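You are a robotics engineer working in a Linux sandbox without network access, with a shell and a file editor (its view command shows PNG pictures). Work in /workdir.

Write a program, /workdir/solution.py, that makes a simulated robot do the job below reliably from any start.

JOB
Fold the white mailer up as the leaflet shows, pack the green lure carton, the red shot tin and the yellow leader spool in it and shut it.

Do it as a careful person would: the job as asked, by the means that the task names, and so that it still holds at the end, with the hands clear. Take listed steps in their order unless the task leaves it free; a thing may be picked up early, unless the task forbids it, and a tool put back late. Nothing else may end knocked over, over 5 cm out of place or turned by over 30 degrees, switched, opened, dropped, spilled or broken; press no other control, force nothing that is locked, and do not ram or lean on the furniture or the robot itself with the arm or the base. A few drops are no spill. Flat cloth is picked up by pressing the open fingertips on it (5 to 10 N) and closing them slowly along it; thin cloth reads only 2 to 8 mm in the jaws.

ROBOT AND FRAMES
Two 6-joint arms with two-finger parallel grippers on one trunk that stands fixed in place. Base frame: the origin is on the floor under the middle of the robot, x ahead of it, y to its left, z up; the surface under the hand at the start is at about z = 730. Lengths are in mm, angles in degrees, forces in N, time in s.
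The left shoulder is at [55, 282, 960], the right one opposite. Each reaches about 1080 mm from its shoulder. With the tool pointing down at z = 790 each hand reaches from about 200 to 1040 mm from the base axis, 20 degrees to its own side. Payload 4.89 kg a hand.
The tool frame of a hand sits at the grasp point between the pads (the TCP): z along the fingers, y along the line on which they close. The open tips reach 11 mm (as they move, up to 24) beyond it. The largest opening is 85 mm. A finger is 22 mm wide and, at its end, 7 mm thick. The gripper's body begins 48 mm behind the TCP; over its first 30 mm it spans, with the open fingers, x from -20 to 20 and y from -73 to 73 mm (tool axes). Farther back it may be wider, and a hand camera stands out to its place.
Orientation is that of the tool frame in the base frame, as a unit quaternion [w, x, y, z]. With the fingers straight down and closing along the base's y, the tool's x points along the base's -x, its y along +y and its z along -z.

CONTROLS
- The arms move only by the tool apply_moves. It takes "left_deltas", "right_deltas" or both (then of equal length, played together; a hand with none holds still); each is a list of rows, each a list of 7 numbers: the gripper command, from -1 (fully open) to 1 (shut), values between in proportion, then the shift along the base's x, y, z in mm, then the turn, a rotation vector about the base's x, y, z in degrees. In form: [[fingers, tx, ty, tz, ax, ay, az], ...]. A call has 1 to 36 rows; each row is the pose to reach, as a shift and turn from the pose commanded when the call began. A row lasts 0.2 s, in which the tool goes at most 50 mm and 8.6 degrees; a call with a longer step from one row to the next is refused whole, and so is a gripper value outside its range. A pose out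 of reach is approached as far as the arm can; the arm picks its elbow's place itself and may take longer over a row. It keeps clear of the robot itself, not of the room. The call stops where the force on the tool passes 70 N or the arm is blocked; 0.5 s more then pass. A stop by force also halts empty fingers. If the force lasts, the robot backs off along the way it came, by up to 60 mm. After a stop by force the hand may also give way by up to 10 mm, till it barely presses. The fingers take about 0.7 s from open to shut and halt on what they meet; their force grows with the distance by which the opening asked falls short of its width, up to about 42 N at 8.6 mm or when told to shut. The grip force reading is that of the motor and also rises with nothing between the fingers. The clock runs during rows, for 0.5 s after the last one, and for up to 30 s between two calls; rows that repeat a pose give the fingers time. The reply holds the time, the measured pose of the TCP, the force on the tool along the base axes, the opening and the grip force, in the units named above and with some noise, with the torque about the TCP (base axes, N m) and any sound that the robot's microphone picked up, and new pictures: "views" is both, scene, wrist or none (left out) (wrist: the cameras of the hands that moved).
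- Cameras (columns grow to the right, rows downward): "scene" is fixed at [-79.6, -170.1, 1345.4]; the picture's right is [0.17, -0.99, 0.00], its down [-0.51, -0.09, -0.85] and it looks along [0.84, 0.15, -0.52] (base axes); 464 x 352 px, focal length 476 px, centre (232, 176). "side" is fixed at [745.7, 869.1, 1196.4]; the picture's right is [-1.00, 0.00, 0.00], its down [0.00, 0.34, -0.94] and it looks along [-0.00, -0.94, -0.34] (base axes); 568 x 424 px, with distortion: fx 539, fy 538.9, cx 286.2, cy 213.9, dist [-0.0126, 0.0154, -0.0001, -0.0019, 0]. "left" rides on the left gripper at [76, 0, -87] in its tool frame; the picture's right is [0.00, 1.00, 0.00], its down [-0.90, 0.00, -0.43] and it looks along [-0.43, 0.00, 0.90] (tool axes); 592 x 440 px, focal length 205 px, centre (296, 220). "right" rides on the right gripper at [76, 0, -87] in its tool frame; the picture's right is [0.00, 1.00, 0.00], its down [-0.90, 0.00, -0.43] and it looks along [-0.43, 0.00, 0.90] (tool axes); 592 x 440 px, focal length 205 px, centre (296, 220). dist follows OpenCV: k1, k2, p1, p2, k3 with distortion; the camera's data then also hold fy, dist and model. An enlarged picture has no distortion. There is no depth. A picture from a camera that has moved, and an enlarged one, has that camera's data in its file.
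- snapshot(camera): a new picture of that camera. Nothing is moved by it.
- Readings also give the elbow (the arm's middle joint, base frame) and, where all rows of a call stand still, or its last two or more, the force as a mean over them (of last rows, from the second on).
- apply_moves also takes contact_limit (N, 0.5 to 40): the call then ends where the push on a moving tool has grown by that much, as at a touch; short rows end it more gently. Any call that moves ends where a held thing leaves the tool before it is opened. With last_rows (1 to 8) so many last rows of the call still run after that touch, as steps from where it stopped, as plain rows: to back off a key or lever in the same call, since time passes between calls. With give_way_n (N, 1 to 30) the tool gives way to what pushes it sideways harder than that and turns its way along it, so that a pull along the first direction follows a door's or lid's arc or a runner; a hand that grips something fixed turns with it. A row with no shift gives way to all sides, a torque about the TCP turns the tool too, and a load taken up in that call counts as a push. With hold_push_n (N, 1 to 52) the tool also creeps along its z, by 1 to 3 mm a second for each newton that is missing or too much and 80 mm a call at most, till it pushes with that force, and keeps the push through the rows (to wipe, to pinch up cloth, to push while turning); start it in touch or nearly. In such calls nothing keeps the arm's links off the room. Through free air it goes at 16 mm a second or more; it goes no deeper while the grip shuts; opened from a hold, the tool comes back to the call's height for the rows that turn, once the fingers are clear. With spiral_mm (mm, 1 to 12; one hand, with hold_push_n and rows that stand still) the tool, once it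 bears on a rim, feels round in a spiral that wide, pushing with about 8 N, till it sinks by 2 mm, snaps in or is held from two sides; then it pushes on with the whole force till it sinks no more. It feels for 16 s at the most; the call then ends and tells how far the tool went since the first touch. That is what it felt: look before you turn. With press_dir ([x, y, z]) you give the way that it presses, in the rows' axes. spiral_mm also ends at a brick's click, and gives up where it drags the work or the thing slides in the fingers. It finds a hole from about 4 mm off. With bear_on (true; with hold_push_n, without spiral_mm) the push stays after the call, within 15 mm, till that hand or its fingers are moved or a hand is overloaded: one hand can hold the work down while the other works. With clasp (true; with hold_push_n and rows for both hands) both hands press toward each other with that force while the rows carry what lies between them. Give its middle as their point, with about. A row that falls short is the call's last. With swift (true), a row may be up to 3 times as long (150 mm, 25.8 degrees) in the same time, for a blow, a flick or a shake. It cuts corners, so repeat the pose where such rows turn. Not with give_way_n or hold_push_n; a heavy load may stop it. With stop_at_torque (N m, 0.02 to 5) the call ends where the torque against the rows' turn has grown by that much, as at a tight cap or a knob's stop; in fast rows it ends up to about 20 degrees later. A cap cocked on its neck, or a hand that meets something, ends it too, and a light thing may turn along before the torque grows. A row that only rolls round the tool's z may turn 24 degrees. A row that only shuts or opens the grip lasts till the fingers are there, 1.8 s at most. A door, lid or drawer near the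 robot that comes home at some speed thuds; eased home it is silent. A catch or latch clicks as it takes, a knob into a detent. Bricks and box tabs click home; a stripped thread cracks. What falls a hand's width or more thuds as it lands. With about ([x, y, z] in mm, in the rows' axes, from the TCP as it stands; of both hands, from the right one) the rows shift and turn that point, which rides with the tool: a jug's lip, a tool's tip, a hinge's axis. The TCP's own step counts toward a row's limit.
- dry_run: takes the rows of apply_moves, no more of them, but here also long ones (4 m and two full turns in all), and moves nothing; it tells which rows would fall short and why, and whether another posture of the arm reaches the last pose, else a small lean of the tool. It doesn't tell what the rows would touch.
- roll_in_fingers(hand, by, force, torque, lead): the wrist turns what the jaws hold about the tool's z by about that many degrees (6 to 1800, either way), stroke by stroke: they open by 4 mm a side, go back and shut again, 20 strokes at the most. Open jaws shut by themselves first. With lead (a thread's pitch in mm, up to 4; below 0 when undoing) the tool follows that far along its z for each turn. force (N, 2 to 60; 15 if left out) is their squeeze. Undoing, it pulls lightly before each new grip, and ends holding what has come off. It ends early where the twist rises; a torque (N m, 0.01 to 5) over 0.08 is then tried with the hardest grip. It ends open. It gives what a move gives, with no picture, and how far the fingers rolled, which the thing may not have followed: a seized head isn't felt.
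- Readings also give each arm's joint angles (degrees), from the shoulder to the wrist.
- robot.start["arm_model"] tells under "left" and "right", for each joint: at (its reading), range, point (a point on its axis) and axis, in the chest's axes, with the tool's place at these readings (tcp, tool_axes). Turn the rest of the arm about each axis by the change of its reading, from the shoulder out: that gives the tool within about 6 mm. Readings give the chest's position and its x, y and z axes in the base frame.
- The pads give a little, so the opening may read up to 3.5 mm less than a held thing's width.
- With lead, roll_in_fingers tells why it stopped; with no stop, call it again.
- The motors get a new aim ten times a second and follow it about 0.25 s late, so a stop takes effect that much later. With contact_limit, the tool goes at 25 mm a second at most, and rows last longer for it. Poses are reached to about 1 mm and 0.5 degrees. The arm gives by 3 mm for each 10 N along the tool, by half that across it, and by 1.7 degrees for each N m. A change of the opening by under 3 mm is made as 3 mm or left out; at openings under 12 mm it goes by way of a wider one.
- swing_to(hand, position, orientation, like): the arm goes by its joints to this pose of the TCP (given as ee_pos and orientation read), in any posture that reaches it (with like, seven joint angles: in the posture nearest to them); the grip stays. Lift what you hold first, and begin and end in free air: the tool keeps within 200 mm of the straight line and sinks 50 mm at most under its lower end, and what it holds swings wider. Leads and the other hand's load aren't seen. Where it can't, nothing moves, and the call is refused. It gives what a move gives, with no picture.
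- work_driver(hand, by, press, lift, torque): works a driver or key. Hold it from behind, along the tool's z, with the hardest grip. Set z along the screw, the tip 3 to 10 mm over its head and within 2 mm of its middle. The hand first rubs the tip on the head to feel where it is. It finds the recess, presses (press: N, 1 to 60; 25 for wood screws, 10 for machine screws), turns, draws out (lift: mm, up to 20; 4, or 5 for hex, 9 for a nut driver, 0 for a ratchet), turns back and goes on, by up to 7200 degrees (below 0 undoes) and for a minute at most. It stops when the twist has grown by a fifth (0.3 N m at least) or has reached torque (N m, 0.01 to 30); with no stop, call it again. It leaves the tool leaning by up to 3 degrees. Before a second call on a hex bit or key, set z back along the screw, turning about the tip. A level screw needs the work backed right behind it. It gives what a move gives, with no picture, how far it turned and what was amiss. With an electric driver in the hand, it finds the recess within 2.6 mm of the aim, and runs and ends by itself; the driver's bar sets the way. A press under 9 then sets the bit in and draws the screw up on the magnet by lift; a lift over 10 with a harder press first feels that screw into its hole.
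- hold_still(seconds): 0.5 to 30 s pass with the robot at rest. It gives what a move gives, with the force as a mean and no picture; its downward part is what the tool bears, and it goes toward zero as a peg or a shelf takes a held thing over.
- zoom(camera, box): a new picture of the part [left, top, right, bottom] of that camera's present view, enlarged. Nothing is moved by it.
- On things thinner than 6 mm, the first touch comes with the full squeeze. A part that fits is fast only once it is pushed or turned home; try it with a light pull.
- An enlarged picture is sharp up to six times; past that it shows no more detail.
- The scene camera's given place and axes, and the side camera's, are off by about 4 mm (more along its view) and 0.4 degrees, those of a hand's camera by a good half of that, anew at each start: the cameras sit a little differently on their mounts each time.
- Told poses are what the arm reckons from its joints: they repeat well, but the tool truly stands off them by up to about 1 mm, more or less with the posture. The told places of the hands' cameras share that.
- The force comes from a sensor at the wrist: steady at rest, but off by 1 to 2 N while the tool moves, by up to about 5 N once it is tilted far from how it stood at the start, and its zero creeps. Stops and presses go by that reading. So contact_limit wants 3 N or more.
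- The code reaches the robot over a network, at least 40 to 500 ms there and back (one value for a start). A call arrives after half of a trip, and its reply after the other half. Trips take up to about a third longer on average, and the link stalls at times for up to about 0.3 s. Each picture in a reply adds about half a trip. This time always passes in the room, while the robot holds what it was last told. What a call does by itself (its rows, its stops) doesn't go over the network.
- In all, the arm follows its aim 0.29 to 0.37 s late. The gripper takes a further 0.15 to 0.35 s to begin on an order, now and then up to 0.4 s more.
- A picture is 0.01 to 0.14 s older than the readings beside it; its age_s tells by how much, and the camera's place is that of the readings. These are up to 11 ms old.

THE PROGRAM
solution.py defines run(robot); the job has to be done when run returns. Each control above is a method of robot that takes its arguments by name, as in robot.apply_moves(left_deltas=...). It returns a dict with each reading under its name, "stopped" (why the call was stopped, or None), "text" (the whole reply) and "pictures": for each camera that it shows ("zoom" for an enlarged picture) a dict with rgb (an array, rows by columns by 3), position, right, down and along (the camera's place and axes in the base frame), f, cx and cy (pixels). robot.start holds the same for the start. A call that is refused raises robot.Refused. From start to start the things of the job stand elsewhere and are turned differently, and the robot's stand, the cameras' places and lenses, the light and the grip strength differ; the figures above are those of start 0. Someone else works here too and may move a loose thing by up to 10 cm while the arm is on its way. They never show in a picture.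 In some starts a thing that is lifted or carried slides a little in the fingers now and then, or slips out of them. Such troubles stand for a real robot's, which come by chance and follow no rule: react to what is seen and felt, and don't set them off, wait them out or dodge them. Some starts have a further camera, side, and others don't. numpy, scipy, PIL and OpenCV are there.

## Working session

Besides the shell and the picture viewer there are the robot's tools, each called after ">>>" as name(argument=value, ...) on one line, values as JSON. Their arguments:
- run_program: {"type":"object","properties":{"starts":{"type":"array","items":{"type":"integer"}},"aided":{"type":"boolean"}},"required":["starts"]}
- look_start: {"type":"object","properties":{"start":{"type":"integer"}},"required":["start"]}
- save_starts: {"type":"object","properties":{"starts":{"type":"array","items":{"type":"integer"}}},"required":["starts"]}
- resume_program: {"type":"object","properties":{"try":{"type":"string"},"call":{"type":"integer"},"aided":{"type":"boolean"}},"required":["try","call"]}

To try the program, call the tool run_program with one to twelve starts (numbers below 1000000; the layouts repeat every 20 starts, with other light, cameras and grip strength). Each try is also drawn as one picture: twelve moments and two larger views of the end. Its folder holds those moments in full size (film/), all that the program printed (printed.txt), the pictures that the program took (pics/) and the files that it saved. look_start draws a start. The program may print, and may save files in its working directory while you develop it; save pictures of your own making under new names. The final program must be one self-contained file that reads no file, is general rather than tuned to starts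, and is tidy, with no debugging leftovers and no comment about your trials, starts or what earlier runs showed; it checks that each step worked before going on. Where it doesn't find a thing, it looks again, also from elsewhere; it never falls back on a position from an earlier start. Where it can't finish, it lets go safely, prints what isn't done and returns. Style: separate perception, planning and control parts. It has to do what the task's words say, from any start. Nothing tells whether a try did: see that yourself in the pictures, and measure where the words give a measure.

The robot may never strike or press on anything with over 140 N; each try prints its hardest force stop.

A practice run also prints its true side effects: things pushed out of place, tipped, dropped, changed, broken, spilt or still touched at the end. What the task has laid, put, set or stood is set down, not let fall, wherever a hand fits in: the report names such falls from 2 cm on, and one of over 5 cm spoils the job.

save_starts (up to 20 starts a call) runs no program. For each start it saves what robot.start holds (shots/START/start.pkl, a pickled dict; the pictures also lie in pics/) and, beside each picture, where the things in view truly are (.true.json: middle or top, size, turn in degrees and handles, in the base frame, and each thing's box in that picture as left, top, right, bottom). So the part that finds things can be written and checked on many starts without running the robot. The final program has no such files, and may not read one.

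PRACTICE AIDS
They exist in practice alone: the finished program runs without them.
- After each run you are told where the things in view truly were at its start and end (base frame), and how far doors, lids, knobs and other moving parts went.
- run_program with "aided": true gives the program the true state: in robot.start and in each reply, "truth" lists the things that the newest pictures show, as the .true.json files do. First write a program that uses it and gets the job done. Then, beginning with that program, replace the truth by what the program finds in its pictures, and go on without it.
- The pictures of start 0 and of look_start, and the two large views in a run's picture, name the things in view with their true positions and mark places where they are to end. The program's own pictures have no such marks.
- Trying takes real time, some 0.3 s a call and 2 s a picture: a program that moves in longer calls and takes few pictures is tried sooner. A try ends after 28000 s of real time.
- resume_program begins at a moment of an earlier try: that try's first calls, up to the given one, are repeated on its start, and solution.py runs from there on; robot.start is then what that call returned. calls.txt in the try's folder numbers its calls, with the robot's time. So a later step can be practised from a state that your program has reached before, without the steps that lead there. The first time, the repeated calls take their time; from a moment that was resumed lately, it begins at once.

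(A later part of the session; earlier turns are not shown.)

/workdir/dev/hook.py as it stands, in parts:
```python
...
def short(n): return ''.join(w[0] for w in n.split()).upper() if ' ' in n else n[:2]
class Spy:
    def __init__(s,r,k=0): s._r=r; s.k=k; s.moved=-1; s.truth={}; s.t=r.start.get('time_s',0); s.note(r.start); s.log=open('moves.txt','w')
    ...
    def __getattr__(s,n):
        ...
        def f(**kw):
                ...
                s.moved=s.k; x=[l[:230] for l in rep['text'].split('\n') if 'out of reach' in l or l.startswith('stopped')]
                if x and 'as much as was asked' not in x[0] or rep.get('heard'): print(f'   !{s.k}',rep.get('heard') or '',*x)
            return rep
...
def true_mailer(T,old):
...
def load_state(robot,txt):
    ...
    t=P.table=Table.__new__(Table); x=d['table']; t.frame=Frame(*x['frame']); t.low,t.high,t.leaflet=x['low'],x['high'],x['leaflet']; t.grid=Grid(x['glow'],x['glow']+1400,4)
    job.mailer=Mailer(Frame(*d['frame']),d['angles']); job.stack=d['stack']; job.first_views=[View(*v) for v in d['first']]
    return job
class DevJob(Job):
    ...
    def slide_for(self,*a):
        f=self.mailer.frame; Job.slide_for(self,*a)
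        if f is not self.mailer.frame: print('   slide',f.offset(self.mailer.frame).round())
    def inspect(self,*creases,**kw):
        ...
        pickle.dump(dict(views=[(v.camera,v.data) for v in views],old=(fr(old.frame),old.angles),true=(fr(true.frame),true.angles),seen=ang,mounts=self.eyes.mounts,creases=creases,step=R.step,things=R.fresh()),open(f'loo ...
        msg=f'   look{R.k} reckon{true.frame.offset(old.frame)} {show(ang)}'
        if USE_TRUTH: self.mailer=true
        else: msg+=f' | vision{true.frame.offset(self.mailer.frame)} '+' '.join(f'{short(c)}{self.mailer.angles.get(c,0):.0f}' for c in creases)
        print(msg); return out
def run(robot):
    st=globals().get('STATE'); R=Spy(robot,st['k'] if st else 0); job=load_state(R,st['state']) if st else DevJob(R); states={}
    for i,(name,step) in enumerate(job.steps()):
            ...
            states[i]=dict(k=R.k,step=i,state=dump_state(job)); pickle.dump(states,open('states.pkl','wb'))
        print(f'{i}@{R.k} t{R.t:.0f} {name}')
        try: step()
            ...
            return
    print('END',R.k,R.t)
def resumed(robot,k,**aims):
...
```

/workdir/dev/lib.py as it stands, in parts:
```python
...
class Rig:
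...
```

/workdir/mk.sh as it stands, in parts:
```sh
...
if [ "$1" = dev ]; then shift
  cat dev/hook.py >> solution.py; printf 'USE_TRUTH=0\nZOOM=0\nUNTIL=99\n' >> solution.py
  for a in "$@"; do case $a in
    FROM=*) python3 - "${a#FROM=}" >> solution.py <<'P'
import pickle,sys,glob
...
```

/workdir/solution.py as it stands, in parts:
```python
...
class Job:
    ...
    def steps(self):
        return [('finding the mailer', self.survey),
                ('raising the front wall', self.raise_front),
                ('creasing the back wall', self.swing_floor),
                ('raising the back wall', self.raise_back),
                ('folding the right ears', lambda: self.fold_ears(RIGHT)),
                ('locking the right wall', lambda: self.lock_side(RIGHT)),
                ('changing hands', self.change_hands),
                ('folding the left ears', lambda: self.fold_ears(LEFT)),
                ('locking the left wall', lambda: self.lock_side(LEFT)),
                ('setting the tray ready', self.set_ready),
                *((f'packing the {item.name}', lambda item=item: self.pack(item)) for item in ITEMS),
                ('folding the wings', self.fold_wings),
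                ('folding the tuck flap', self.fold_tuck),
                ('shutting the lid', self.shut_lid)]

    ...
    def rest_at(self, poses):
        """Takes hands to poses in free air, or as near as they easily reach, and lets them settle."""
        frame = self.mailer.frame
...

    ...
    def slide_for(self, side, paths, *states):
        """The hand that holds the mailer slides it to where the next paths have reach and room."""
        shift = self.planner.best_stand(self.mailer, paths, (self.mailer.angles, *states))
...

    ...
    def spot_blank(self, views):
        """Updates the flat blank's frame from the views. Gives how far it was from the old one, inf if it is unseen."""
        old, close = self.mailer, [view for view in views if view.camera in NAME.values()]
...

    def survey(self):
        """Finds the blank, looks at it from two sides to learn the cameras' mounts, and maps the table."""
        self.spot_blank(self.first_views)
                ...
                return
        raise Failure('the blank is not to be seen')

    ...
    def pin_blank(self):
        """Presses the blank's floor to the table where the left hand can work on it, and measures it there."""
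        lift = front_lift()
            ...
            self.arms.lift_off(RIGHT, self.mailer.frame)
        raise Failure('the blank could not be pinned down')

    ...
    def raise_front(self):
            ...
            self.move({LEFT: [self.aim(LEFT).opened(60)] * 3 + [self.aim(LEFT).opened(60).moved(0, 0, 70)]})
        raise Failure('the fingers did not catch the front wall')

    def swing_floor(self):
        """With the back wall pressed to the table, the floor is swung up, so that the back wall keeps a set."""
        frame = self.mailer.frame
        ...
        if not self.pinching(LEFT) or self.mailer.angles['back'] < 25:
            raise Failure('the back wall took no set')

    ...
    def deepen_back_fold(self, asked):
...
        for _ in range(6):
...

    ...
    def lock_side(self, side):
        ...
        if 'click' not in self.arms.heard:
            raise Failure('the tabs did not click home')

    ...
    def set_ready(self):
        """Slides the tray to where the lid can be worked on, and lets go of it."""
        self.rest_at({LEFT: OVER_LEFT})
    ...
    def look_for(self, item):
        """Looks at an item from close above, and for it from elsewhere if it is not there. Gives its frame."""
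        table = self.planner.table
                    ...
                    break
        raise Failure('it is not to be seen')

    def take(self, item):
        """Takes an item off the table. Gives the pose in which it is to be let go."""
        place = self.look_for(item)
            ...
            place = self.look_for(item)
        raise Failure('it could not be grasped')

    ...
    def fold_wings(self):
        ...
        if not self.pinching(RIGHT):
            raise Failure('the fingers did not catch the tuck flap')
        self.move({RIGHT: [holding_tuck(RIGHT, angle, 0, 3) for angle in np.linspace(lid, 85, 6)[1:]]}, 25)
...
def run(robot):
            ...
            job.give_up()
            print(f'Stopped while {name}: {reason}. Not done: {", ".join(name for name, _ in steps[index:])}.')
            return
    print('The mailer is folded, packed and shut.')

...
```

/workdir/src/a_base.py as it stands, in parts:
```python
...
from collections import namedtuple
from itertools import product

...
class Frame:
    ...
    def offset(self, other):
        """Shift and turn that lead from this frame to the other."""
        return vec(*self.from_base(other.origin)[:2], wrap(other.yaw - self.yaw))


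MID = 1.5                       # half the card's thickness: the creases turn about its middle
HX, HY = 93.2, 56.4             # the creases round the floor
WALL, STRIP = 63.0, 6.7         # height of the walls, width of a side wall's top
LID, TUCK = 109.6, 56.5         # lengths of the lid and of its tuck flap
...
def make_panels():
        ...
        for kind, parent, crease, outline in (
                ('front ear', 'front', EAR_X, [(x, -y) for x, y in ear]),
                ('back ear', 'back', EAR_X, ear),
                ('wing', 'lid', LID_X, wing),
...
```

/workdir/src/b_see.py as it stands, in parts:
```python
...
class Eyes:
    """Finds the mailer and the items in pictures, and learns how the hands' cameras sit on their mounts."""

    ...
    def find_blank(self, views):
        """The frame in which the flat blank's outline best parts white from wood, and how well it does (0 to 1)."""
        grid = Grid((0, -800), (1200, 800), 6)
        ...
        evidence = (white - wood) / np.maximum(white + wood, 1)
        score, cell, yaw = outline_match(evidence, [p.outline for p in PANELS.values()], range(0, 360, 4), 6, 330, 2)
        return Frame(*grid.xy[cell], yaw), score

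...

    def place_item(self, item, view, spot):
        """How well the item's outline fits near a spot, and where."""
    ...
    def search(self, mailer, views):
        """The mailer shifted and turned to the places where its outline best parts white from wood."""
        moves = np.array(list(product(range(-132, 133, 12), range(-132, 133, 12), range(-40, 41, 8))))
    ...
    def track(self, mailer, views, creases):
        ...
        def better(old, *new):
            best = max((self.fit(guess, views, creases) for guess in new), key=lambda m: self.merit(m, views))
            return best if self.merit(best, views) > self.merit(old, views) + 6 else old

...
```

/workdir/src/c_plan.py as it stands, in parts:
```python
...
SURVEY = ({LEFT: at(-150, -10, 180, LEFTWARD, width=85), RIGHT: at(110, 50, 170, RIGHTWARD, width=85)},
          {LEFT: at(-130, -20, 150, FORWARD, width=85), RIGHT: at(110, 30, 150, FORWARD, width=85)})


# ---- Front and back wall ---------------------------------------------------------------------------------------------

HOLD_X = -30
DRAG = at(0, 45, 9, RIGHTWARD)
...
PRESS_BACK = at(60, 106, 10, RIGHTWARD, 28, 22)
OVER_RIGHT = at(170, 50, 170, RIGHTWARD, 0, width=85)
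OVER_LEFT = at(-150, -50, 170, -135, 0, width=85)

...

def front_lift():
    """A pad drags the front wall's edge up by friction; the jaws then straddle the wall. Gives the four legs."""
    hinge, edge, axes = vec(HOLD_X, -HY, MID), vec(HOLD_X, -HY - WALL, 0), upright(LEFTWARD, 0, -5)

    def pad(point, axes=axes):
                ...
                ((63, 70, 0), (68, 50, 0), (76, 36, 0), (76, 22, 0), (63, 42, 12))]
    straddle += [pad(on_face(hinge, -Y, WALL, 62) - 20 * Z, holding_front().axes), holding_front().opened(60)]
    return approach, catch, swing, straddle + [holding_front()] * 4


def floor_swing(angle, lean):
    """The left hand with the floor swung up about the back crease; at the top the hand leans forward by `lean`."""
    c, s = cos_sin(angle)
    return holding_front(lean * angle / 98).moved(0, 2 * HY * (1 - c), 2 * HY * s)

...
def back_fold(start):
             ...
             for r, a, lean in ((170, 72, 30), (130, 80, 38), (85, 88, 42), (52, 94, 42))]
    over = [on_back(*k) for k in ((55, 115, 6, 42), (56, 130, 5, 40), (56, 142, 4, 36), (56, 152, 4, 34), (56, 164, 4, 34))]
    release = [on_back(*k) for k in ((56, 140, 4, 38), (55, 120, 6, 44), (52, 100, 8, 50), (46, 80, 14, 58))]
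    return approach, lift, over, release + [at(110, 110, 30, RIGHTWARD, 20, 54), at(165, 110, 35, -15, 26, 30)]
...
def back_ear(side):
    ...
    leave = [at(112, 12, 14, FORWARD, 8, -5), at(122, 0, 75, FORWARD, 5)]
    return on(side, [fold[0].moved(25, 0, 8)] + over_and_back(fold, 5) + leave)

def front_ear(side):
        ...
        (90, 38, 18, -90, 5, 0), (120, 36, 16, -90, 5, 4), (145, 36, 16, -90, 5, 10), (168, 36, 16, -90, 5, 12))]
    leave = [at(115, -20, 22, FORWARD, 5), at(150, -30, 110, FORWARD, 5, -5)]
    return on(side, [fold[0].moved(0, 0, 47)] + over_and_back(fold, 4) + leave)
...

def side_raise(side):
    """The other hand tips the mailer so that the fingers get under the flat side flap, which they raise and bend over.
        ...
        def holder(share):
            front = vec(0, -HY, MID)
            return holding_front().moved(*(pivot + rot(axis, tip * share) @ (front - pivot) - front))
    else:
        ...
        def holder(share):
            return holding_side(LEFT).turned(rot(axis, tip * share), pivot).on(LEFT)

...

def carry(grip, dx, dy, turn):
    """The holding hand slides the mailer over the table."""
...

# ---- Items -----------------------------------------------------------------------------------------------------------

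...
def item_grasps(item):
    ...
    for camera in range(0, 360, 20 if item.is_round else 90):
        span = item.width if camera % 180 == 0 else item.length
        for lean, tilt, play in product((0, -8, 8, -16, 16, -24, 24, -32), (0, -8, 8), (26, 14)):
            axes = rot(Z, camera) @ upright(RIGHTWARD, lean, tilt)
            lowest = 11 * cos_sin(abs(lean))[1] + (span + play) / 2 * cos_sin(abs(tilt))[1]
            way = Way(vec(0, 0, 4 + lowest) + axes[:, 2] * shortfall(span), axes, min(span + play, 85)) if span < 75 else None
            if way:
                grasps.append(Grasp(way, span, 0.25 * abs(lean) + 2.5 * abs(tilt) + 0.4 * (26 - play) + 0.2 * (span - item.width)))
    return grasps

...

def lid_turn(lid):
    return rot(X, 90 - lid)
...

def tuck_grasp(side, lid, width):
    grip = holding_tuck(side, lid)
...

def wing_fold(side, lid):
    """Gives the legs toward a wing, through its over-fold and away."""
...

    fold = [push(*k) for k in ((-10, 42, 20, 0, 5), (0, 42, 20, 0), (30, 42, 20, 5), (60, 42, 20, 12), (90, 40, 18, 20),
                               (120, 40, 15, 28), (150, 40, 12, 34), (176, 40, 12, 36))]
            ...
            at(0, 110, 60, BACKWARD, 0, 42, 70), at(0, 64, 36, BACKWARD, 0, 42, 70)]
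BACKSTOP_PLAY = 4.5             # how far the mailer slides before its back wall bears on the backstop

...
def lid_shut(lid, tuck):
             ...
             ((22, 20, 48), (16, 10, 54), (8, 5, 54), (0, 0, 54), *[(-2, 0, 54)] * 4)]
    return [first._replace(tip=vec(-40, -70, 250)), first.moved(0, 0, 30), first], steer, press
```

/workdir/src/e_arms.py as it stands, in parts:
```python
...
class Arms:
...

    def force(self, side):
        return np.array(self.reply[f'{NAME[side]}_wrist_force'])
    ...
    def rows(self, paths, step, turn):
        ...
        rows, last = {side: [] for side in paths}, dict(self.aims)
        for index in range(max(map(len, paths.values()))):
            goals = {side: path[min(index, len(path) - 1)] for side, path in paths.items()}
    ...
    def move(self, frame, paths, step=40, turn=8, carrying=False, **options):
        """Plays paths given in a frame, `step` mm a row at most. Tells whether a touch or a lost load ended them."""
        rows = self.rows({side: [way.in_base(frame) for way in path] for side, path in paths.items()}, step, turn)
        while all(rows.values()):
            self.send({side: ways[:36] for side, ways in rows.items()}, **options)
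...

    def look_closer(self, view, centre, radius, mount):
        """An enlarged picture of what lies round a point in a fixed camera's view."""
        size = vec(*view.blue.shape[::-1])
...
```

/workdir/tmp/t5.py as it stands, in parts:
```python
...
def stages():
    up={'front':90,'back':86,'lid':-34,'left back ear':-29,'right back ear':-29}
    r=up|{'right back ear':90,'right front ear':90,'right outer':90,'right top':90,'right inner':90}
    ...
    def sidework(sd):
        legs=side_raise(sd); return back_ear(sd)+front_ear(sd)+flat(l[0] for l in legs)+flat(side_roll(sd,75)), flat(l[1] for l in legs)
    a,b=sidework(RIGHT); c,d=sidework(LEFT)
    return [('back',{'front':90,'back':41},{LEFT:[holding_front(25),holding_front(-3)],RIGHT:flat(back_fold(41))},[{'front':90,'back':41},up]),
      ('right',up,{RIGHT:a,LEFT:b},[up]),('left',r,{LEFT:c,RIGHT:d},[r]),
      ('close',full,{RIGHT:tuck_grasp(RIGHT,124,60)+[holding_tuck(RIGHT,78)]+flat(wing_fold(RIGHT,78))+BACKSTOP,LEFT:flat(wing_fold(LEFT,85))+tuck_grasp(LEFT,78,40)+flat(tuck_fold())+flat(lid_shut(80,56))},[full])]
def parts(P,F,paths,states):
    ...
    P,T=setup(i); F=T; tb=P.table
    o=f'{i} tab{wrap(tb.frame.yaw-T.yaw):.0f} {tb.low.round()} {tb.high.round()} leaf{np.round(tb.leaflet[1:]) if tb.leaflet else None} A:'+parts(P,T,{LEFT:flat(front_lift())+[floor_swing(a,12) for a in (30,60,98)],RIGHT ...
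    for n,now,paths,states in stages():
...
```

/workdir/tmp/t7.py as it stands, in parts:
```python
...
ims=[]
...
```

```bash
cd /workdir && cp -r src tmp/src_044 && python3 - <<'E'
s=open('src/b_see.py').read()
s=s.replace("""            best = max((self.fit(guess, views, creases) for guess in new), key=lambda m: self.merit(m, views))
""","""            fitted = (self.fit(guess, views, creases, (10, 8, 5, 4, 2.5)) for guess in new)
            best = max(fitted, key=lambda m: self.merit(m, views))
""")
s=s.replace('''    def place_item(self, item, view, spot):''','''    def in_tray(self, item, views, frame):
        """Whether the item's colour shows within the walls of the tray that stands in this frame."""
        points = frame.to_base(Grid((-84, -54), (84, 54), 3).at(30) - TABLE * Z)
        return any(self.from_above(view, points)[item.colour].mean() > 0.02 for view in views)

    def place_item(self, item, view, spot):''')
open('src/b_see.py','w').write(s)

s=open('src/c_plan.py').read()
a=s.index("HOLD_X = -30"); b=s.index("def front_lift")
s=s[:a]+'''FRONT_GRIP = at(-30, -HY, 30, LEFTWARD, -15)
DRAG = at(0, 45, 9, RIGHTWARD)
PRESS_FLOOR = at(-8, 40, 9, RIGHTWARD, 26, 24)
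PRESS_BACK = at(60, 106, 10, RIGHTWARD, 28, 22)


def leaned(grip, angle):
    """The hand that pinches the front wall, with the wall leaning outward by an angle."""
    return grip.turned(rot(X, angle), vec(0, -HY, MID))


def front_grasp(angle):
    """The left hand takes the front wall that stands at an angle, and sets it upright."""
    grip = leaned(FRONT_GRIP, 90 - angle)
    upward = [leaned(FRONT_GRIP, lean) for lean in np.linspace(90 - angle, 0, 6)]
    return [grip.drawn_back(60).opened(36)] * 2 + [grip.opened(36)] + [grip] * 4 + upward


'''+s[b:]
s=s.replace("""    hinge, edge, axes = vec(HOLD_X, -HY, MID), vec(HOLD_X, -HY - WALL, 0), upright(LEFTWARD, 0, -5)
""","""    hinge, axes = vec(*FRONT_GRIP.tip[:2], MID), upright(LEFTWARD, 0, -5)
    edge = hinge - vec(0, WALL, MID)
""")
s=s.replace("holding_front().axes), holding_front().opened(60)]","FRONT_GRIP.axes), FRONT_GRIP.opened(60)]").replace("straddle + [holding_front()] * 4","straddle + [FRONT_GRIP] * 4")
s=s.replace("def floor_swing(angle, lean):","def floor_swing(grip, angle, lean):").replace("return holding_front(lean * angle / 98).moved","return leaned(grip, lean * angle / 98).moved")
s=s.replace("""          {LEFT: at(-130, -20, 150, FORWARD, width=85), RIGHT: at(110, 30, 150, FORWARD, width=85)})
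""","""          {LEFT: at(-130, -20, 150, FORWARD, width=85), RIGHT: at(110, 30, 150, FORWARD, width=85)})
OVER = {LEFT: at(-150, -50, 170, -135, width=85), RIGHT: at(180, 40, 170, RIGHTWARD, width=85)}
""")
s=s.replace('''def side_raise(side):''','''def side_raise(side, grip):''')
s=s.replace("return holding_front().moved(*(pivot","return grip.moved(*(pivot")
s=s.replace("return holding_side(LEFT).turned(rot(axis, tip * share), pivot).on(LEFT)","return grip.on(LEFT).turned(rot(axis, tip * share), pivot).on(LEFT)")
s=s.replace('''    return on(side, [fold[0].moved(25, 0, 8)] + over_and_back(fold, 5) + leave)''','''    return on(side, [fold[0].moved(25, -20, 43), fold[0].moved(25, 0, 8)] + over_and_back(fold, 5) + leave)''')
a=s.index("def carry("); b=s.index("# ---- Items")
s=s[:a]+'''def slide(way, dx, dy, turn):
    """A hand goes along as the mailer is slid over the table, lifted just enough to run freely."""
    shares = np.linspace(0, 1, int(max(np.hypot(dx, dy) / 25, abs(turn) / 6)) + 2)
    path = [way.turned(rot(Z, turn * share), 0 * Z).moved(dx * share, dy * share, 4) for share in shares]
    return path + [path[-1].moved(0, 0, -4)] * 2


'''+s[b:]
s=s.replace("""        span = item.width if camera % 180 == 0 else item.length
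        for lean, tilt, play in product((0, -8, 8, -16, 16, -24, 24, -32), (0, -8, 8), (26, 14)):
""","""        span = item.length if camera % 180 else item.width
        if span > 70:
            continue
        for lean, tilt, play in product((0, -8, 8, -16, 16, -24, 24, -32), (0, -8, 8), (26, 14)):
""")
a=s.index("            way = Way(vec(0, 0, 4 + lowest)"); b=s.index("    return grasps")
s=s[:a]+"""            way = Way(vec(0, 0, 4 + lowest) + axes[:, 2] * shortfall(span), axes, min(span + play, 85))
            effort = 0.25 * abs(lean) + 2.5 * abs(tilt) + 0.4 * (26 - play) + 0.2 * (span - item.width)
            grasps.append(Grasp(way, span, effort))
"""+s[b:]
s=s.replace("((-10, 42, 20, 0, 5), (0, 42, 20, 0),","((-28, 42, 20, 0, 5), (0, 42, 20, 0),")
a=s.index("def tuck_grasp"); b=s.index("def wing_fold")
s=s[:a]+'''def tuck_grasp(side, lid, width, tuck=0):
    grip = holding_tuck(side, lid, tuck)
    return [grip.moved(*(lid_turn(lid - tuck) @ (47 * Z))).opened(width)] * 2 + [grip.opened(width)] + [grip] * 4


'''+s[b:]
open('src/c_plan.py','w').write(s)

s=open('src/e_arms.py').read()
a=s.index("\n    def look_closer")
lc=s[a:]; s=s[:a]
open('src/e_arms.py','w').write(s)
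h=open('dev/hook.py').read()
h=h.replace("class Spy:","class _LC:"+lc+"Arms.look_closer=_LC.look_closer\nclass Spy:")
open('dev/hook.py','w').write(h)
E
cat > src/f_job.py <<'E'


# ======================================================================================================================
# Control: the job, step by step. Each step checks its result, and can be begun again if that is not right.
# ======================================================================================================================

def joined(*legs):
    return [way for leg in legs for way in leg]


def require(condition, trouble):
    if not condition:
        raise Failure(trouble)


class Job:
    def __init__(self, robot):
        self.arms, self.eyes, self.planner = Arms(robot), Eyes(), Planner(robot.start)
        self.first_views = [View(camera, picture) for camera, picture in robot.start['pictures'].items()]
        self.mailer, self.stack, self.load = None, 2 * MID, None

    def steps(self):
        return [('finding the mailer', self.survey),
                ('raising the front wall', self.raise_front),
                ('creasing the back wall', self.swing_floor),
                ('raising the back wall', self.raise_back),
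                ('folding the right ears', lambda: self.fold_ears(RIGHT)),
                ('locking the right wall', lambda: self.lock_side(RIGHT)),
                ('changing hands', self.change_hands),
                ('folding the left ears', lambda: self.fold_ears(LEFT)),
                ('locking the left wall', lambda: self.lock_side(LEFT)),
                ('setting the tray ready', self.set_ready),
                *((f'packing the {item.name}', lambda item=item: self.pack(item)) for item in ITEMS),
                ('folding the left wing', lambda: self.fold_wing(LEFT)),
                ('folding the right wing', lambda: self.fold_wing(RIGHT)),
                ('folding the tuck flap', self.fold_tuck),
                ('shutting the lid', self.shut_lid)]

    # ---- Moving, looking, holding

    def move(self, paths, step=40, **options):
        return self.arms.move(self.mailer.frame, paths, step, **options)

    def rest_at(self, poses):
        """Takes hands to poses in free air, or as near as they easily reach, and lets them settle."""
        frame = self.mailer.frame
        self.move({side: [self.planner.within_reach(side, way, frame)] * 2 for side, way in poses.items()}, 45)

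    def aim(self, side):
        return self.arms.aim(side, self.mailer.frame)

    def angle(self, crease):
        return self.mailer.angles.get(crease, 0)

    def inspect(self, *creases):
        """Brings the mailer's frame and the named creases up to date. Gives how far it was from where it should be."""
        old, views = self.mailer.frame, self.arms.look('left', 'right')
        self.mailer = self.eyes.track(self.mailer, views, creases)
        return old.distance(self.mailer.frame)

    def overlook(self, *creases):
        """Inspects the mailer from above with the hands that are free, following it if it has been moved."""
        for _ in range(3):
            self.rest_at({side: OVER[side] for side in NAME if not self.arms.pinching(side)})
            if self.inspect(*creases) < 15:
                return
        raise Failure('the mailer is not to be made out')

    def let_go(self, side):
        free = self.aim(side).opened(min(self.arms.width(side) + 22, 85))
        self.move({side: [free] * 3 + [free.drawn_back(65)]})

    def hold(self, side):
        """Makes sure that a hand holds the mailer: the left by the front wall, the right by the right wall."""
        if not self.arms.pinching(side):
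            self.overlook('front', 'back', 'lid')
            self.move({side: front_grasp(self.angle('front')) if side == LEFT else side_grasp(RIGHT)})
            require(self.arms.pinching(side), 'the fingers did not catch the wall')
            self.mailer.angles['front'] = 90

    def slide_for(self, side, paths, *states):
        """The hand that holds the mailer slides it to where the next paths have reach and room."""
        shift = self.planner.best_stand(self.mailer, paths, (self.mailer.angles, *states))
        if shift.any():
            frame = self.mailer.frame
            escort = [self.planner.within_reach(-side, way, frame) for way in slide(OVER[-side], *shift)]
            self.move({side: slide(self.aim(side), *shift), -side: escort})
            self.mailer.frame = frame.moved(*shift)
            require(self.arms.pinching(side), 'the mailer slipped from the fingers')
            self.inspect()

    def withdraw(self, keep_hold):
        """Puts down what is carried and lifts the hands clear; one that holds the mailer may keep its hold."""
        frame = self.mailer.frame if self.mailer else Frame(0, 0, 0)
        for side in NAME:
            self.arms.take_stock(side)
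            if side == LEFT and self.load:
                self.set_down()
            if not (keep_hold and self.arms.pinching(side)):
                free = self.arms.aim(side, frame).opened(min(self.arms.width(side) + 20, 85))
                clear = free.drawn_back(40)
                rise = max(min(120, 200 - clear.tip[2]), 0)
                self.arms.move(frame, {side: [free] * 3 + [clear, clear.moved(0, 0, rise)]}, 20)
                self.arms.take_stock(side)

    # ---- The flat blank

    def spot_blank(self, views):
        """Updates the flat blank's frame from the views. Gives how far it was from the old one, inf if it is unseen."""
        old, close = self.mailer, [view for view in views if view.camera in NAME.values()]
        found = old and self.eyes.fit(old, close, reaches=(10, 5, 2.5))
        if not found or self.eyes.agreement(found, close) < 0.75:
            found = self.eyes.fit(Mailer(self.eyes.find_blank(views)), close, reaches=(14, 8, 4, 2.5))
        if self.eyes.agreement(found, close) < 0.55:
            return np.inf
        self.mailer = found
        return old.frame.distance(found.frame) if old else 0

    def survey(self):
        """Finds the blank, looks at it from two sides to learn the cameras' mounts, and maps the table."""
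        self.mailer = None
        self.spot_blank(self.first_views)
        for x, z in ((450, 330), (620, 380)):
            if self.mailer is None:
                self.arms.move(Frame(0, 0, 0), {side: [at(x, -170 * side, z, LEFTWARD, width=85)] * 2 for side in NAME})
                self.spot_blank(self.arms.look('left', 'right', 'scene'))
        for _ in range(4 if self.mailer else 0):
            views, shifts = [], []
            for poses in SURVEY:
                self.rest_at(poses)
                views += self.arms.look('left', 'right')
                shifts.append(self.spot_blank(views[-2:]))
            if shifts[0] < np.inf and shifts[1] < 12:
                self.mailer = self.eyes.fit(self.mailer, views, calibrate=True)
                views += [view for view in self.first_views if view.camera != 'side']
                self.planner.table = Table(self.eyes, views, self.mailer.frame)
                return self.note_items(views)
        raise Failure('the blank is not to be seen')

    def note_items(self, views):
        found = {item: self.eyes.find_item(item, views, self.planner.table) for item in ITEMS}
        self.planner.items |= {item: frame for item, frame in found.items() if frame}

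    def pin_blank(self):
        """Presses the blank's floor to the table where the left hand can work on it, and measures it there."""
        lift = front_lift()
        paths = {LEFT: joined(*lift, [floor_swing(FRONT_GRIP, 98, 12)]), RIGHT: [PRESS_FLOOR, PRESS_BACK]}
        for _ in range(6):
            self.rest_at({LEFT: lift[0][0], RIGHT: PRESS_FLOOR.moved(0, 0, 80)})
            if self.spot_blank(self.arms.look('left', 'right')) > 15:
                self.rest_at(SURVEY[0])
                self.spot_blank(self.arms.look('left', 'right', 'scene'))
                continue
            if self.planner.cost([self.mailer.frame], paths, [{}])[0] > 45:
                shift = self.planner.best_stand(self.mailer, paths, [{}], may_turn=False)
                if np.linalg.norm(shift) > 12:
                    self.drag_blank(*shift[:2])
                    continue
            self.move({RIGHT: [PRESS_FLOOR]}, 30)
            self.arms.press(RIGHT, 38)
            if self.spot_blank(self.arms.look('left')) < 15:
                return
            self.arms.lift_off(RIGHT, self.mailer.frame)
        raise Failure('the blank could not be pinned down')

    def drag_blank(self, dx, dy):
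        self.rest_at({LEFT: OVER[LEFT].moved(-60, -40, 0), RIGHT: DRAG.moved(0, 0, 70)})
        self.move({RIGHT: [DRAG]}, 30)
        self.arms.press(RIGHT, 12)
        self.move({RIGHT: [self.aim(RIGHT).moved(dx, dy, 0)]}, 10, hold_push_n=12, press_dir=[0, 0, -1])
        self.arms.take_stock(RIGHT)
        self.arms.lift_off(RIGHT, self.mailer.frame)
        self.mailer.frame = self.mailer.frame.moved(dx, dy)

    # ---- Front and back wall

    def raise_front(self):
        if 'front' in self.mailer.angles:
            self.overlook('front')
            if self.angle('front') > 28:
                return self.hold(LEFT)
        self.pin_blank()
        self.mailer.angles['front'] = 0
        for leg, step in zip(front_lift(), (30, 4, 12, 16)):
            self.move({LEFT: leg}, step)
        self.arms.lift_off(RIGHT, self.mailer.frame)
        require(self.arms.pinching(LEFT), 'the fingers did not catch the front wall')
        self.mailer.angles['front'] = 90

    def swing_floor(self):
        """With the back wall pressed to the table, the floor is swung up, so that the back wall keeps a set."""
        self.hold(LEFT)
        if self.angle('back') > 28:
            return

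        def swing(lean, *angles):
            return [floor_swing(grip, angle, lean) for angle in angles]

        frame, grip = self.mailer.frame, self.aim(LEFT)
        lean = min((-10, -4, 2, 8, 14, 20),
                   key=lambda lean: 0.1 * lean + self.planner.hand_cost(LEFT, swing(lean, 30, 60, 98), frame.to_base))
        self.move({RIGHT: [PRESS_BACK.moved(0, 0, 20), PRESS_BACK]}, 30)
        self.arms.press(RIGHT, 30)
        self.move({LEFT: swing(lean, *np.linspace(0, 98, 11)[1:], *[98] * 6, 85, 72, 58, 45)}, 30)
        self.arms.lift_off(RIGHT, frame)
        self.move({RIGHT: [at(185, 110, 90, RIGHTWARD, 10), at(195, 100, 190, RIGHTWARD)]}, 45)
        self.move({LEFT: swing(lean, 34, 22, 11, 0)}, 25)
        self.mailer.angles['back'] = 39
        self.overlook('back', 'lid')
        require(self.angle('back') > 28, 'the back wall took no set')

    def raise_back(self):
        """The back wall is folded far over, while the left hand's knuckle bends the lid backward, out of the way."""
        self.hold(LEFT)
        raised = {'back': 86, 'lid': -37, part('back ear', LEFT): -35, part('back ear', RIGHT): -35}
        approach, lift, over, release = back_fold(self.angle('back'))
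        if self.angle('lid') < -10:
            approach, lift = release[:1:-1], []
        grip = self.aim(LEFT)
        self.slide_for(LEFT, {LEFT: [leaned(grip, 25), grip], RIGHT: joined(approach, lift, over, release)}, raised)
        grip = self.aim(LEFT)
        self.move({LEFT: [leaned(grip, 25)], RIGHT: approach}, 45)
        self.move({RIGHT: lift + over[:1]}, 22)
        self.move({RIGHT: over[1:]}, 15)
        self.move({LEFT: [leaned(grip, -3)] * 4}, turn=5)
        self.deepen_back_fold()
        self.move({LEFT: [leaned(grip, -3)] * 4 + [grip]}, turn=5)
        self.move({RIGHT: release}, 30)
        self.mailer.angles |= raised
        self.overlook(*raised)
        require(self.angle('back') > 79, 'the back wall does not stay upright')

    def deepen_back_fold(self):
        """Pushes on until the fingertips, which give way to the crease, have truly gone far enough round."""
        asked = BACK_OVERFOLD
        for _ in range(6):
            _, y, z = self.arms.measured(RIGHT).out_of_base(self.mailer.frame).tip
            missing = 157 - np.degrees(np.arctan2(z - MID, y - HY))
            if missing < 1 or np.linalg.norm(self.arms.force(RIGHT)) > 50:
                return
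            asked += min(missing + 1, 5)
            self.move({RIGHT: [on_back(56, asked, 4, 34)] * 4})

    # ---- Ears and side walls

    def fold_ears(self, side):
        self.hold(-side)
        legs = side_raise(side, self.aim(-side))
        working = joined(back_ear(side), front_ear(side), *(leg[0] for leg in legs), *side_roll(side, 80))
        self.slide_for(-side, {side: working, -side: joined(*(leg[1] for leg in legs))})
        self.move({side: back_ear(side)[:3]})
        self.move({side: back_ear(side)[3:] + front_ear(side)}, 23)
        ears = {part('back ear', side): 92, part('front ear', side): 90}
        self.mailer.angles |= ears
        self.inspect('back', 'lid', *ears)
        require(min(map(self.angle, ears)) > 80, 'an ear does not stay folded')

    def lock_side(self, side):
        self.hold(-side)
        for (working, holding), step in zip(side_raise(side, self.aim(-side)), (40, 16, 17)):
            self.move({side: working, -side: holding}, step)
        self.arms.heard = ''
        for leg in (*side_roll(side, self.aim(side).tip[2]), side_seat(side, 29)):
            self.move({side: leg}, 12)
        for offset in (0, 2, -2):
            if self.arms.heard.count('click') < 2:
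                seat = [way.moved(offset, 0, 0) for way in side_seat(side, 40)]
                self.move({side: [holding_side(side).moved(0, 0, -8).opened(15)] * 4 + [seat[0].opened(15)] + seat}, 12)
        self.move({side: side_flatten(side)}, 25)
        require('click' in self.arms.heard, 'the tabs did not click home')
        self.mailer.angles |= {part(kind, side): 90 for kind in ('outer', 'top', 'inner')} | {'back': 88}

    def change_hands(self):
        self.hold(RIGHT)
        if self.arms.pinching(LEFT):
            self.let_go(LEFT)
        self.overlook('lid')
        self.note_items(self.arms.look('left'))

    # ---- Packing

    def set_ready(self):
        """Slides the tray to where the lid can be worked on, and lets go of it."""
        self.hold(RIGHT)
        self.overlook('lid')
        self.note_items(self.arms.look('left'))
        self.slide_for(RIGHT, {
            RIGHT: joined(tuck_grasp(RIGHT, 128, 60), [holding_tuck(RIGHT, 78)], *wing_fold(RIGHT, 78), BACKSTOP),
            LEFT: joined(*wing_fold(LEFT, 85), tuck_grasp(LEFT, 78, 40), *tuck_fold(), *lid_shut(80, 56))})
        self.let_go(RIGHT)
        self.overlook('lid')

    def look_for(self, item):
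        """Looks at an item from close above, and for it from elsewhere if it is not there. Gives its frame."""
        table = self.planner.table
        spots = [self.planner.items.get(item)] + [table.frame.moved(x, table.low[1] + 130) for x in (-300, -480, -120)]
        for spot in filter(None, spots):
            for _ in range(3):
                x, y, _ = self.mailer.frame.from_base(spot.origin)
                self.rest_at({LEFT: at(x, y + 10, 110, FORWARD, 0, -12, 85)})
                found = self.eyes.find_item(item, self.arms.look('left'), table)
                if found and np.linalg.norm(found.origin - spot.origin) < 45:
                    return found
                spot = found or self.eyes.find_item(item, self.arms.look('right', 'scene'), table)
                if not spot:
                    break
        raise Failure('it is not to be seen')

    def take(self, item):
        """Takes an item off the table. Gives the pose in which it is to be let go."""
        for _ in range(4):
            planned = self.look_for(item)
            self.planner.items.pop(item, None)
            grasp, turn = self.planner.best_grasp(item, planned, self.mailer, self.stack)
            self.planner.items[item] = planned
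            grip = grasp.way.in_base(planned).out_of_base(self.mailer.frame)
            self.move({LEFT: [grip.moved(0, 0, 70)] + [grip.moved(0, 0, 35)] * 2}, 45)
            place = self.eyes.find_item(item, self.arms.look('left'), self.planner.table)
            if place and np.linalg.norm(place.origin - planned.origin) < 15:
                turned = 0 if item.is_round else wrap(place.yaw - planned.yaw, 180)
                grip = grasp.way.in_base(Frame(place.x, place.y, planned.yaw + turned)).out_of_base(self.mailer.frame)
                if not self.move({LEFT: [grip.moved(0, 0, 22), grip]}, 5, contact_limit=6):
                    self.move({LEFT: [grip.opened(grasp.span - 9)] * 4})
                    if abs(self.arms.width(LEFT) - grasp.span + 1.5) < 4.5:
                        self.load = item
                        return in_mailer(grasp, turn, self.stack)
                    self.move({LEFT: [grip] * 3})
            self.move({LEFT: [grip.moved(0, 0, 90)]})
        raise Failure('it could not be grasped')

    def carry(self, path, step):
        """Moves with the item that is held, and makes sure that it still is."""
        width = self.arms.width(LEFT)
        if self.move({LEFT: path}, step, carrying=True) or self.arms.width(LEFT) < width - 5:
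            self.load = None
            raise Failure('it slipped from the fingers')

    def set_down(self):
        """Lowers the held item until it touches, and opens the jaws."""
        held, self.load = self.aim(LEFT), None
        self.move({LEFT: [held.moved(0, 0, -held.tip[2] - 4)]}, 3, carrying=True, contact_limit=4)
        self.move({LEFT: [self.aim(LEFT).opened(held.width + 15)] * 3})

    def pack(self, item):
        if not self.eyes.in_tray(item, self.arms.look('right'), self.mailer.frame):
            put = self.take(item)
            start, over = self.aim(LEFT), put.moved(0, 0, CARRY_HIGH - self.stack)
            route = [start.moved(0, 0, CARRY_LOW), over.moved(-175, -10, CARRY_LOW - CARRY_HIGH), over.moved(-170, -10, 0)]
            self.carry(route if start.tip[0] < -190 else [start.moved(0, 0, CARRY_HIGH)], 35)
            for _ in range(3):
                self.carry([over] * 2, 35)
                if self.inspect() < 8:
                    break
            self.carry([over, put.moved(0, 0, 9)], 20)
            self.set_down()
            self.move({LEFT: [self.aim(LEFT).moved(0, 0, 105 - self.stack)] * 2}, 25)
            require(self.eyes.in_tray(item, self.arms.look('left', 'right'), self.mailer.frame), 'it is not in the tray')
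        self.stack += item.height
        self.planner.items.pop(item, None)

    # ---- The lid

    def hold_lid(self, side, lid):
        """Makes sure that this hand, and not the other, holds the lid at an angle, by the tuck flap."""
        if self.arms.pinching(-side) and not self.arms.pinching(side):
            grasp = tuck_grasp(side, lid, 40)
            self.move({-side: [holding_tuck(-side, lid, 0, 3)], side: [TOWARD_TUCK.on(side), grasp[0]]})
            self.move({side: grasp})
        elif not self.arms.pinching(side):
            self.overlook('lid')
            self.move({side: [TOWARD_LID.on(side)] + tuck_grasp(side, 90 - self.angle('lid'), 60)[:2]})
            require(self.inspect('lid') < 15, 'the mailer has been moved')
            now = 90 - self.angle('lid')
            self.move({side: tuck_grasp(side, now, 60)})
            require(self.arms.pinching(side), 'the fingers did not catch the tuck flap')
            self.move({side: [holding_tuck(side, angle, 0, 3) for angle in np.linspace(now, lid, 6)[1:]]}, 25)
        require(self.arms.pinching(side), 'the fingers did not catch the tuck flap')
        self.mailer.angles['lid'] = 90 - lid
        if self.arms.pinching(-side):
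            free = self.aim(-side).opened(40)
            self.move({side: [holding_tuck(side, lid, 0, 3)], -side: [free] * 3 + tuck_grasp(-side, lid, 40)[:1]})

    def fold_wing(self, side):
        lid, wing = 85 if side == LEFT else 78, part('wing', side)
        self.hold_lid(-side, lid)
        for leg, step in zip(wing_fold(side, lid), (40, 25, 30)):
            self.move({side: leg}, step)
        self.mailer.angles[wing] = 94
        self.rest_at({side: BESIDE_LID.on(side)})
        self.inspect(wing)
        require(self.angle(wing) > 82, 'the wing does not stay folded')

    def fold_tuck(self):
        """The right hand stands behind the mailer as a backstop, while the left twists the tuck flap in."""
        self.hold_lid(LEFT, 78)
        self.move({RIGHT: BACKSTOP})
        for leg, step in zip(tuck_fold(), (20, 25)):
            self.move({LEFT: leg}, step)
        self.mailer.frame = self.mailer.frame.moved(0, BACKSTOP_PLAY)
        self.mailer.angles |= {'lid': 6, 'tuck': 56}

    def shut_lid(self):
        if self.aim(RIGHT).tip[2] > 80:
            self.overlook('lid')
            if self.angle('lid') > 85:
                return
            self.move({RIGHT: BACKSTOP[:-1] + [BACKSTOP[-1].moved(0, -BACKSTOP_PLAY, 0)]})
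        self.rest_at({LEFT: BEFORE_LID})
        self.inspect('lid')
        approach, steer, press = lid_shut(min(90 - self.angle('lid'), 80), self.angle('tuck'))
        self.move({LEFT: approach})
        self.move({LEFT: steer}, 12)
        self.move({LEFT: press}, 10)
        self.move({LEFT: [press[-1].moved(0, 0, 60)], RIGHT: BACKSTOP[-2:-1]})
        self.move({RIGHT: [BACKSTOP[1].moved(30, 0, 40)]})
        self.mailer.angles |= {'lid': 90, 'tuck': 90}
        self.overlook('lid')
        if self.angle('lid') < 85:
            self.mailer.angles['tuck'] = 48
            raise Failure('the lid does not stay shut')


def run(robot):
    job = Job(robot)
    steps, troubles = job.steps(), (Failure, robot.Refused)
    for index, (name, step) in enumerate(steps):
        for tries_left in (3, 2, 1, 0):
            try:
                step()
                break
            except troubles as trouble:
                print(f'Trouble while {name}: {trouble}.')
            with suppress(*troubles):
                job.withdraw(keep_hold=tries_left > 0)
        else:
            print(f'Not done: {", ".join(name for name, _ in steps[index:])}.')
            return
    print('The mailer is folded, packed and shut.')
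E
python3 - <<'E'
s=open('src/a_base.py').read()
s=s.replace("from itertools import product","from contextlib import suppress\nfrom itertools import product")
s=s.replace('''        return vec(*self.from_base(other.origin)[:2], wrap(other.yaw - self.yaw))
''','''        return vec(*self.from_base(other.origin)[:2], wrap(other.yaw - self.yaw))

    def distance(self, other):
        """How far apart two frames of the mailer are, counting a turn by the way its edges go."""
        return np.linalg.norm(self.offset(other) * (1, 1, 2.5))
''')
open('src/a_base.py','w').write(s)
s=open('src/b_see.py').read()
s=s.replace('''best parts white from wood, and how well it does (0 to 1)."""''','''best parts white from wood."""''')
s=s.replace("        score, cell, yaw = outline_match(evidence, [p.outline","        _, cell, yaw = outline_match(evidence, [p.outline").replace("        return Frame(*grid.xy[cell], yaw), score","        return Frame(*grid.xy[cell], yaw)")
open('src/b_see.py','w').write(s)
s=open('src/c_plan.py').read()
s=s.replace("PRESS_BACK = at(60, 106, 10, RIGHTWARD, 28, 22)\n","PRESS_BACK = at(60, 106, 10, RIGHTWARD, 28, 22)\nBACK_OVERFOLD = 164\n")
s=s.replace("(56, 152, 4, 34), (56, 164, 4, 34))]","(56, 152, 4, 34),\n                                  (56, BACK_OVERFOLD, 4, 34))]")
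s=s.replace("""def lid_turn(lid):""","""TOWARD_LID = at(160, 60, 260, RIGHTWARD, 12, 15, 60)
TOWARD_TUCK = at(150, -30, 230, RIGHTWARD, 20, -12, 40)
BESIDE_LID = at(165, -10, 190, -45, width=85)
BEFORE_LID = at(-40, -70, 250, LEFTWARD, width=85)


def lid_turn(lid):""")
s=s.replace("return [first._replace(tip=vec(-40, -70, 250)), first.moved(0, 0, 30), first], steer, press","return [first._replace(tip=BEFORE_LID.tip), first.moved(0, 0, 30), first], steer, press")
s=s.replace("BACKSTOP_PLAY = 4.5 ","BACKSTOP_PLAY = 3   ")
s=s.replace("leave = [at(115, -20, 22, FORWARD, 5), at(150, -30, 110, FORWARD, 5, -5)]","leave = [at(115, -20, 22, FORWARD, 5)] + [at(150, -30, 110, FORWARD, 5, -5)] * 2")
open('src/c_plan.py','w').write(s)
s=open('src/e_arms.py').read()
s=s.replace('''    def force(self, side):''','''    def pinching(self, side):
        """Whether the jaws are shut on one to three layers of card."""
        return 1.2 < self.width(side) < 13.5

    def force(self, side):''')
s=s.replace("        rows = self.rows({side: [way.in_base(frame) for way in path] for side, path in paths.items()}, step, turn)\n        while all(rows.values()):","        rows = self.rows({side: [way.in_base(frame) for way in path] for side, path in paths.items()}, step, turn)\n        while rows and all(rows.values()):")
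s=s.replace("for index in range(max(map(len, paths.values()))):","for index in range(max(map(len, paths.values()), default=0)):")
open('src/e_arms.py','w').write(s)
h=open('dev/hook.py').read()
h=h.replace("job.stack=d['stack'];","job.stack=d['stack']; job.load=None;")
h=h.replace("if USE_TRUTH: self.mailer=true","if USE_TRUTH: self.mailer=true; out=old.frame.distance(true.frame)")
h=h.replace("""msg=f'   look{R.k} reckon{true.frame.offset(old.frame)} {show(ang)}'""","""msg=f'   look{R.k} reckon{true.frame.offset(old.frame)}'""")
h=h.replace("""' '.join(f'{short(c)}{self.mailer.angles.get(c,0):.0f}' for c in creases)
        print(msg); return out""","""' '.join(f'{short(c)}{self.mailer.angles.get(c,0):.0f}({ang.get(c,np.nan):.0f})' for c in creases)+f' a{self.eyes.agreement(self.mailer,views[:2]):.2f}'
        R.log.write(msg+' || '+show(ang)+'\\n')
        odd=true.frame.distance(old.frame)>5 or true.frame.distance(self.mailer.frame)>4 or any(abs(ang[c]-self.mailer.angles[c])>6 or abs(ang[c]-old.angles.get(c,0))>8 for c in creases if c in ang)
        if odd: print(msg)
        return out""")
a=h.index("        print(f'{i}@{R.k}"); b=h.index("    print('END'")
h=h[:a]+"""        R.log.write(f'--- {i} {name}\\n'); marks.append(f'{i}@{R.k}')
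        for left in range(TRIES-1,-1,-1):
            try: step(); break
            except Exception as e:
                print('FAILED',name,R.k,repr(e)[:200],[f'{f.name}:{f.lineno}' for f in traceback.extract_tb(e.__traceback__)][1:])
                if job.mailer:
                    vs=job.arms.look('scene','left','right'); t,a=true_mailer(R.fresh(),job.mailer); print('   now',t.frame.offset(job.mailer.frame),show(a),[job.arms.width(s) for s in NAME])
                if not isinstance(e,(Failure,robot.Refused)) or not left: print(*marks); return
                with suppress(Failure,robot.Refused): job.withdraw(True)
    print(*marks)
"""+h[b:]
h=h.replace("else DevJob(R); states={}","else DevJob(R); states={}; marks=[]").replace("if f is not self.mailer.frame: print('   slide',f.offset(self.mailer.frame).round())","if f is not self.mailer.frame: self.arms.robot.log.write(f'   slide {f.offset(self.mailer.frame).round()}\\n')")
h=h.replace("if x and 'as much as was asked' not in x[0] or rep.get('heard'): print(f'   !{s.k}',rep.get('heard') or '',*x)","""m=f'   !{s.k} '+(rep.get('heard') or '')+' '.join(x)
                if x or rep.get('heard'): s.log.write(m+'\\n')
                if x and 'as much as was asked' not in x[0] and not('left the tool' in x[0] and s.step[:4] in('lock','shut')) or rep.get('heard') not in (None,'','click, click'): print(m[:170])""")
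open('dev/hook.py','w').write(h)
m=open('mk.sh').read().replace("UNTIL=99\\n'","UNTIL=99\\nTRIES=3\\n'"); open('mk.sh','w').write(m)
for f in ('tmp/t5.py',):
    t=open(f).read().replace("holding_front(25),holding_front(-3)","leaned(FRONT_GRIP,25),FRONT_GRIP").replace("side_raise(sd)","side_raise(sd,FRONT_GRIP if sd==RIGHT else holding_side(RIGHT))").replace("floor_swing(a,12)","floor_swing(FRONT_GRIP,a,12)").replace("(RIGHT,124,60)","(RIGHT,128,60)").replace("'lid':-34","'lid':-37"); open(f,'w').write(t)
E
./mk.sh dev && python3 -m pyflakes solution.py 2>/dev/null | head; python3 tmp/t5.py 0 4 | cut -c1-200; cat > tmp/v3.py <<'E'
__name__='x'; exec(open('tmp/lk.py').read())
E=Eyes()
for p in sorted(glob.glob('runs/044_start*/look*.pkl'),key=lambda p:p[-7:]):
  if int(p[-7:-4])>80:
    d=load(p); E.mounts=d['mounts']; pts=d['T'].frame.to_base(Grid((-84, -54), (84, 54), 3).at(30) - TABLE * Z)
    print(p[9:-4],[[round(float(E.from_above(v,pts)[i.colour].mean()),3) for i in ITEMS] for v in d['V'][:2]])
E
python3 tmp/v3.py
```

```text
0 tab14 [-597.  -99.] [235. 359.] leaf[-173.  167.] A:
     back[0 0 0] right[0 0 0] left[ 2 -6  0] close[-70 -42  10] 0.1s
4 tab3 [-594. -187.] [235. 286.] leaf[-170.   88.] A:
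     back[ 22 -88   0] right[-44  26   3] rnear14 cleaf-7 left[ -6 -14  10] close[ -62 -111    3] 0.1s
start4/look081 [[0.0, 0.0, 0.0], [0.0, 0.0, 0.003]]
start12/look081 [[0.0, 0.0, 0.0], [0.0, 0.0, 0.0]]
start4/look087 [[0.0, 0.0, 0.0], [0.0, 0.0, 0.0]]
start12/look087 [[0.0, 0.0, 0.0], [0.0, 0.0, 0.0]]
start4/look096 [[0.163, 0.0, 0.058], [0.125, 0.0, 0.0]]
start12/look096 [[0.148, 0.0, 0.062], [0.132, 0.0, 0.0]]
start4/look108 [[0.045, 0.308, 0.006], [0.029, 0.092, 0.022]]
start12/look108 [[0.0, 0.319, 0.025], [0.031, 0.104, 0.029]]
start4/look120 [[0.034, 0.069, 0.295], [0.023, 0.159, 0.142]]
start12/look120 [[0.031, 0.083, 0.159], [0.02, 0.162, 0.119]]
start4/look127 [[0.0, 0.037, 0.193], [0.024, 0.016, 0.199]]
start12/look127 [[0.001, 0.026, 0.187], [0.024, 0.028, 0.193]]
start4/look142 [[0.0, 0.0, 0.129], [0.015, 0.007, 0.0]]
start12/look142 [[0.0, 0.0, 0.008], [0.011, 0.01, 0.0]]
start4/look149 [[0.014, 0.031, 0.137], [0.0, 0.0, 0.0]]
start12/look149 [[0.012, 0.02, 0.03], [0.0, 0.0, 0.0]]
start4/look157 [[0.0, 0.0, 0.0], [0.0, 0.0, 0.0]]
start12/look157 [[0.0, 0.0, 0.0], [0.0, 0.0, 0.0]]
```

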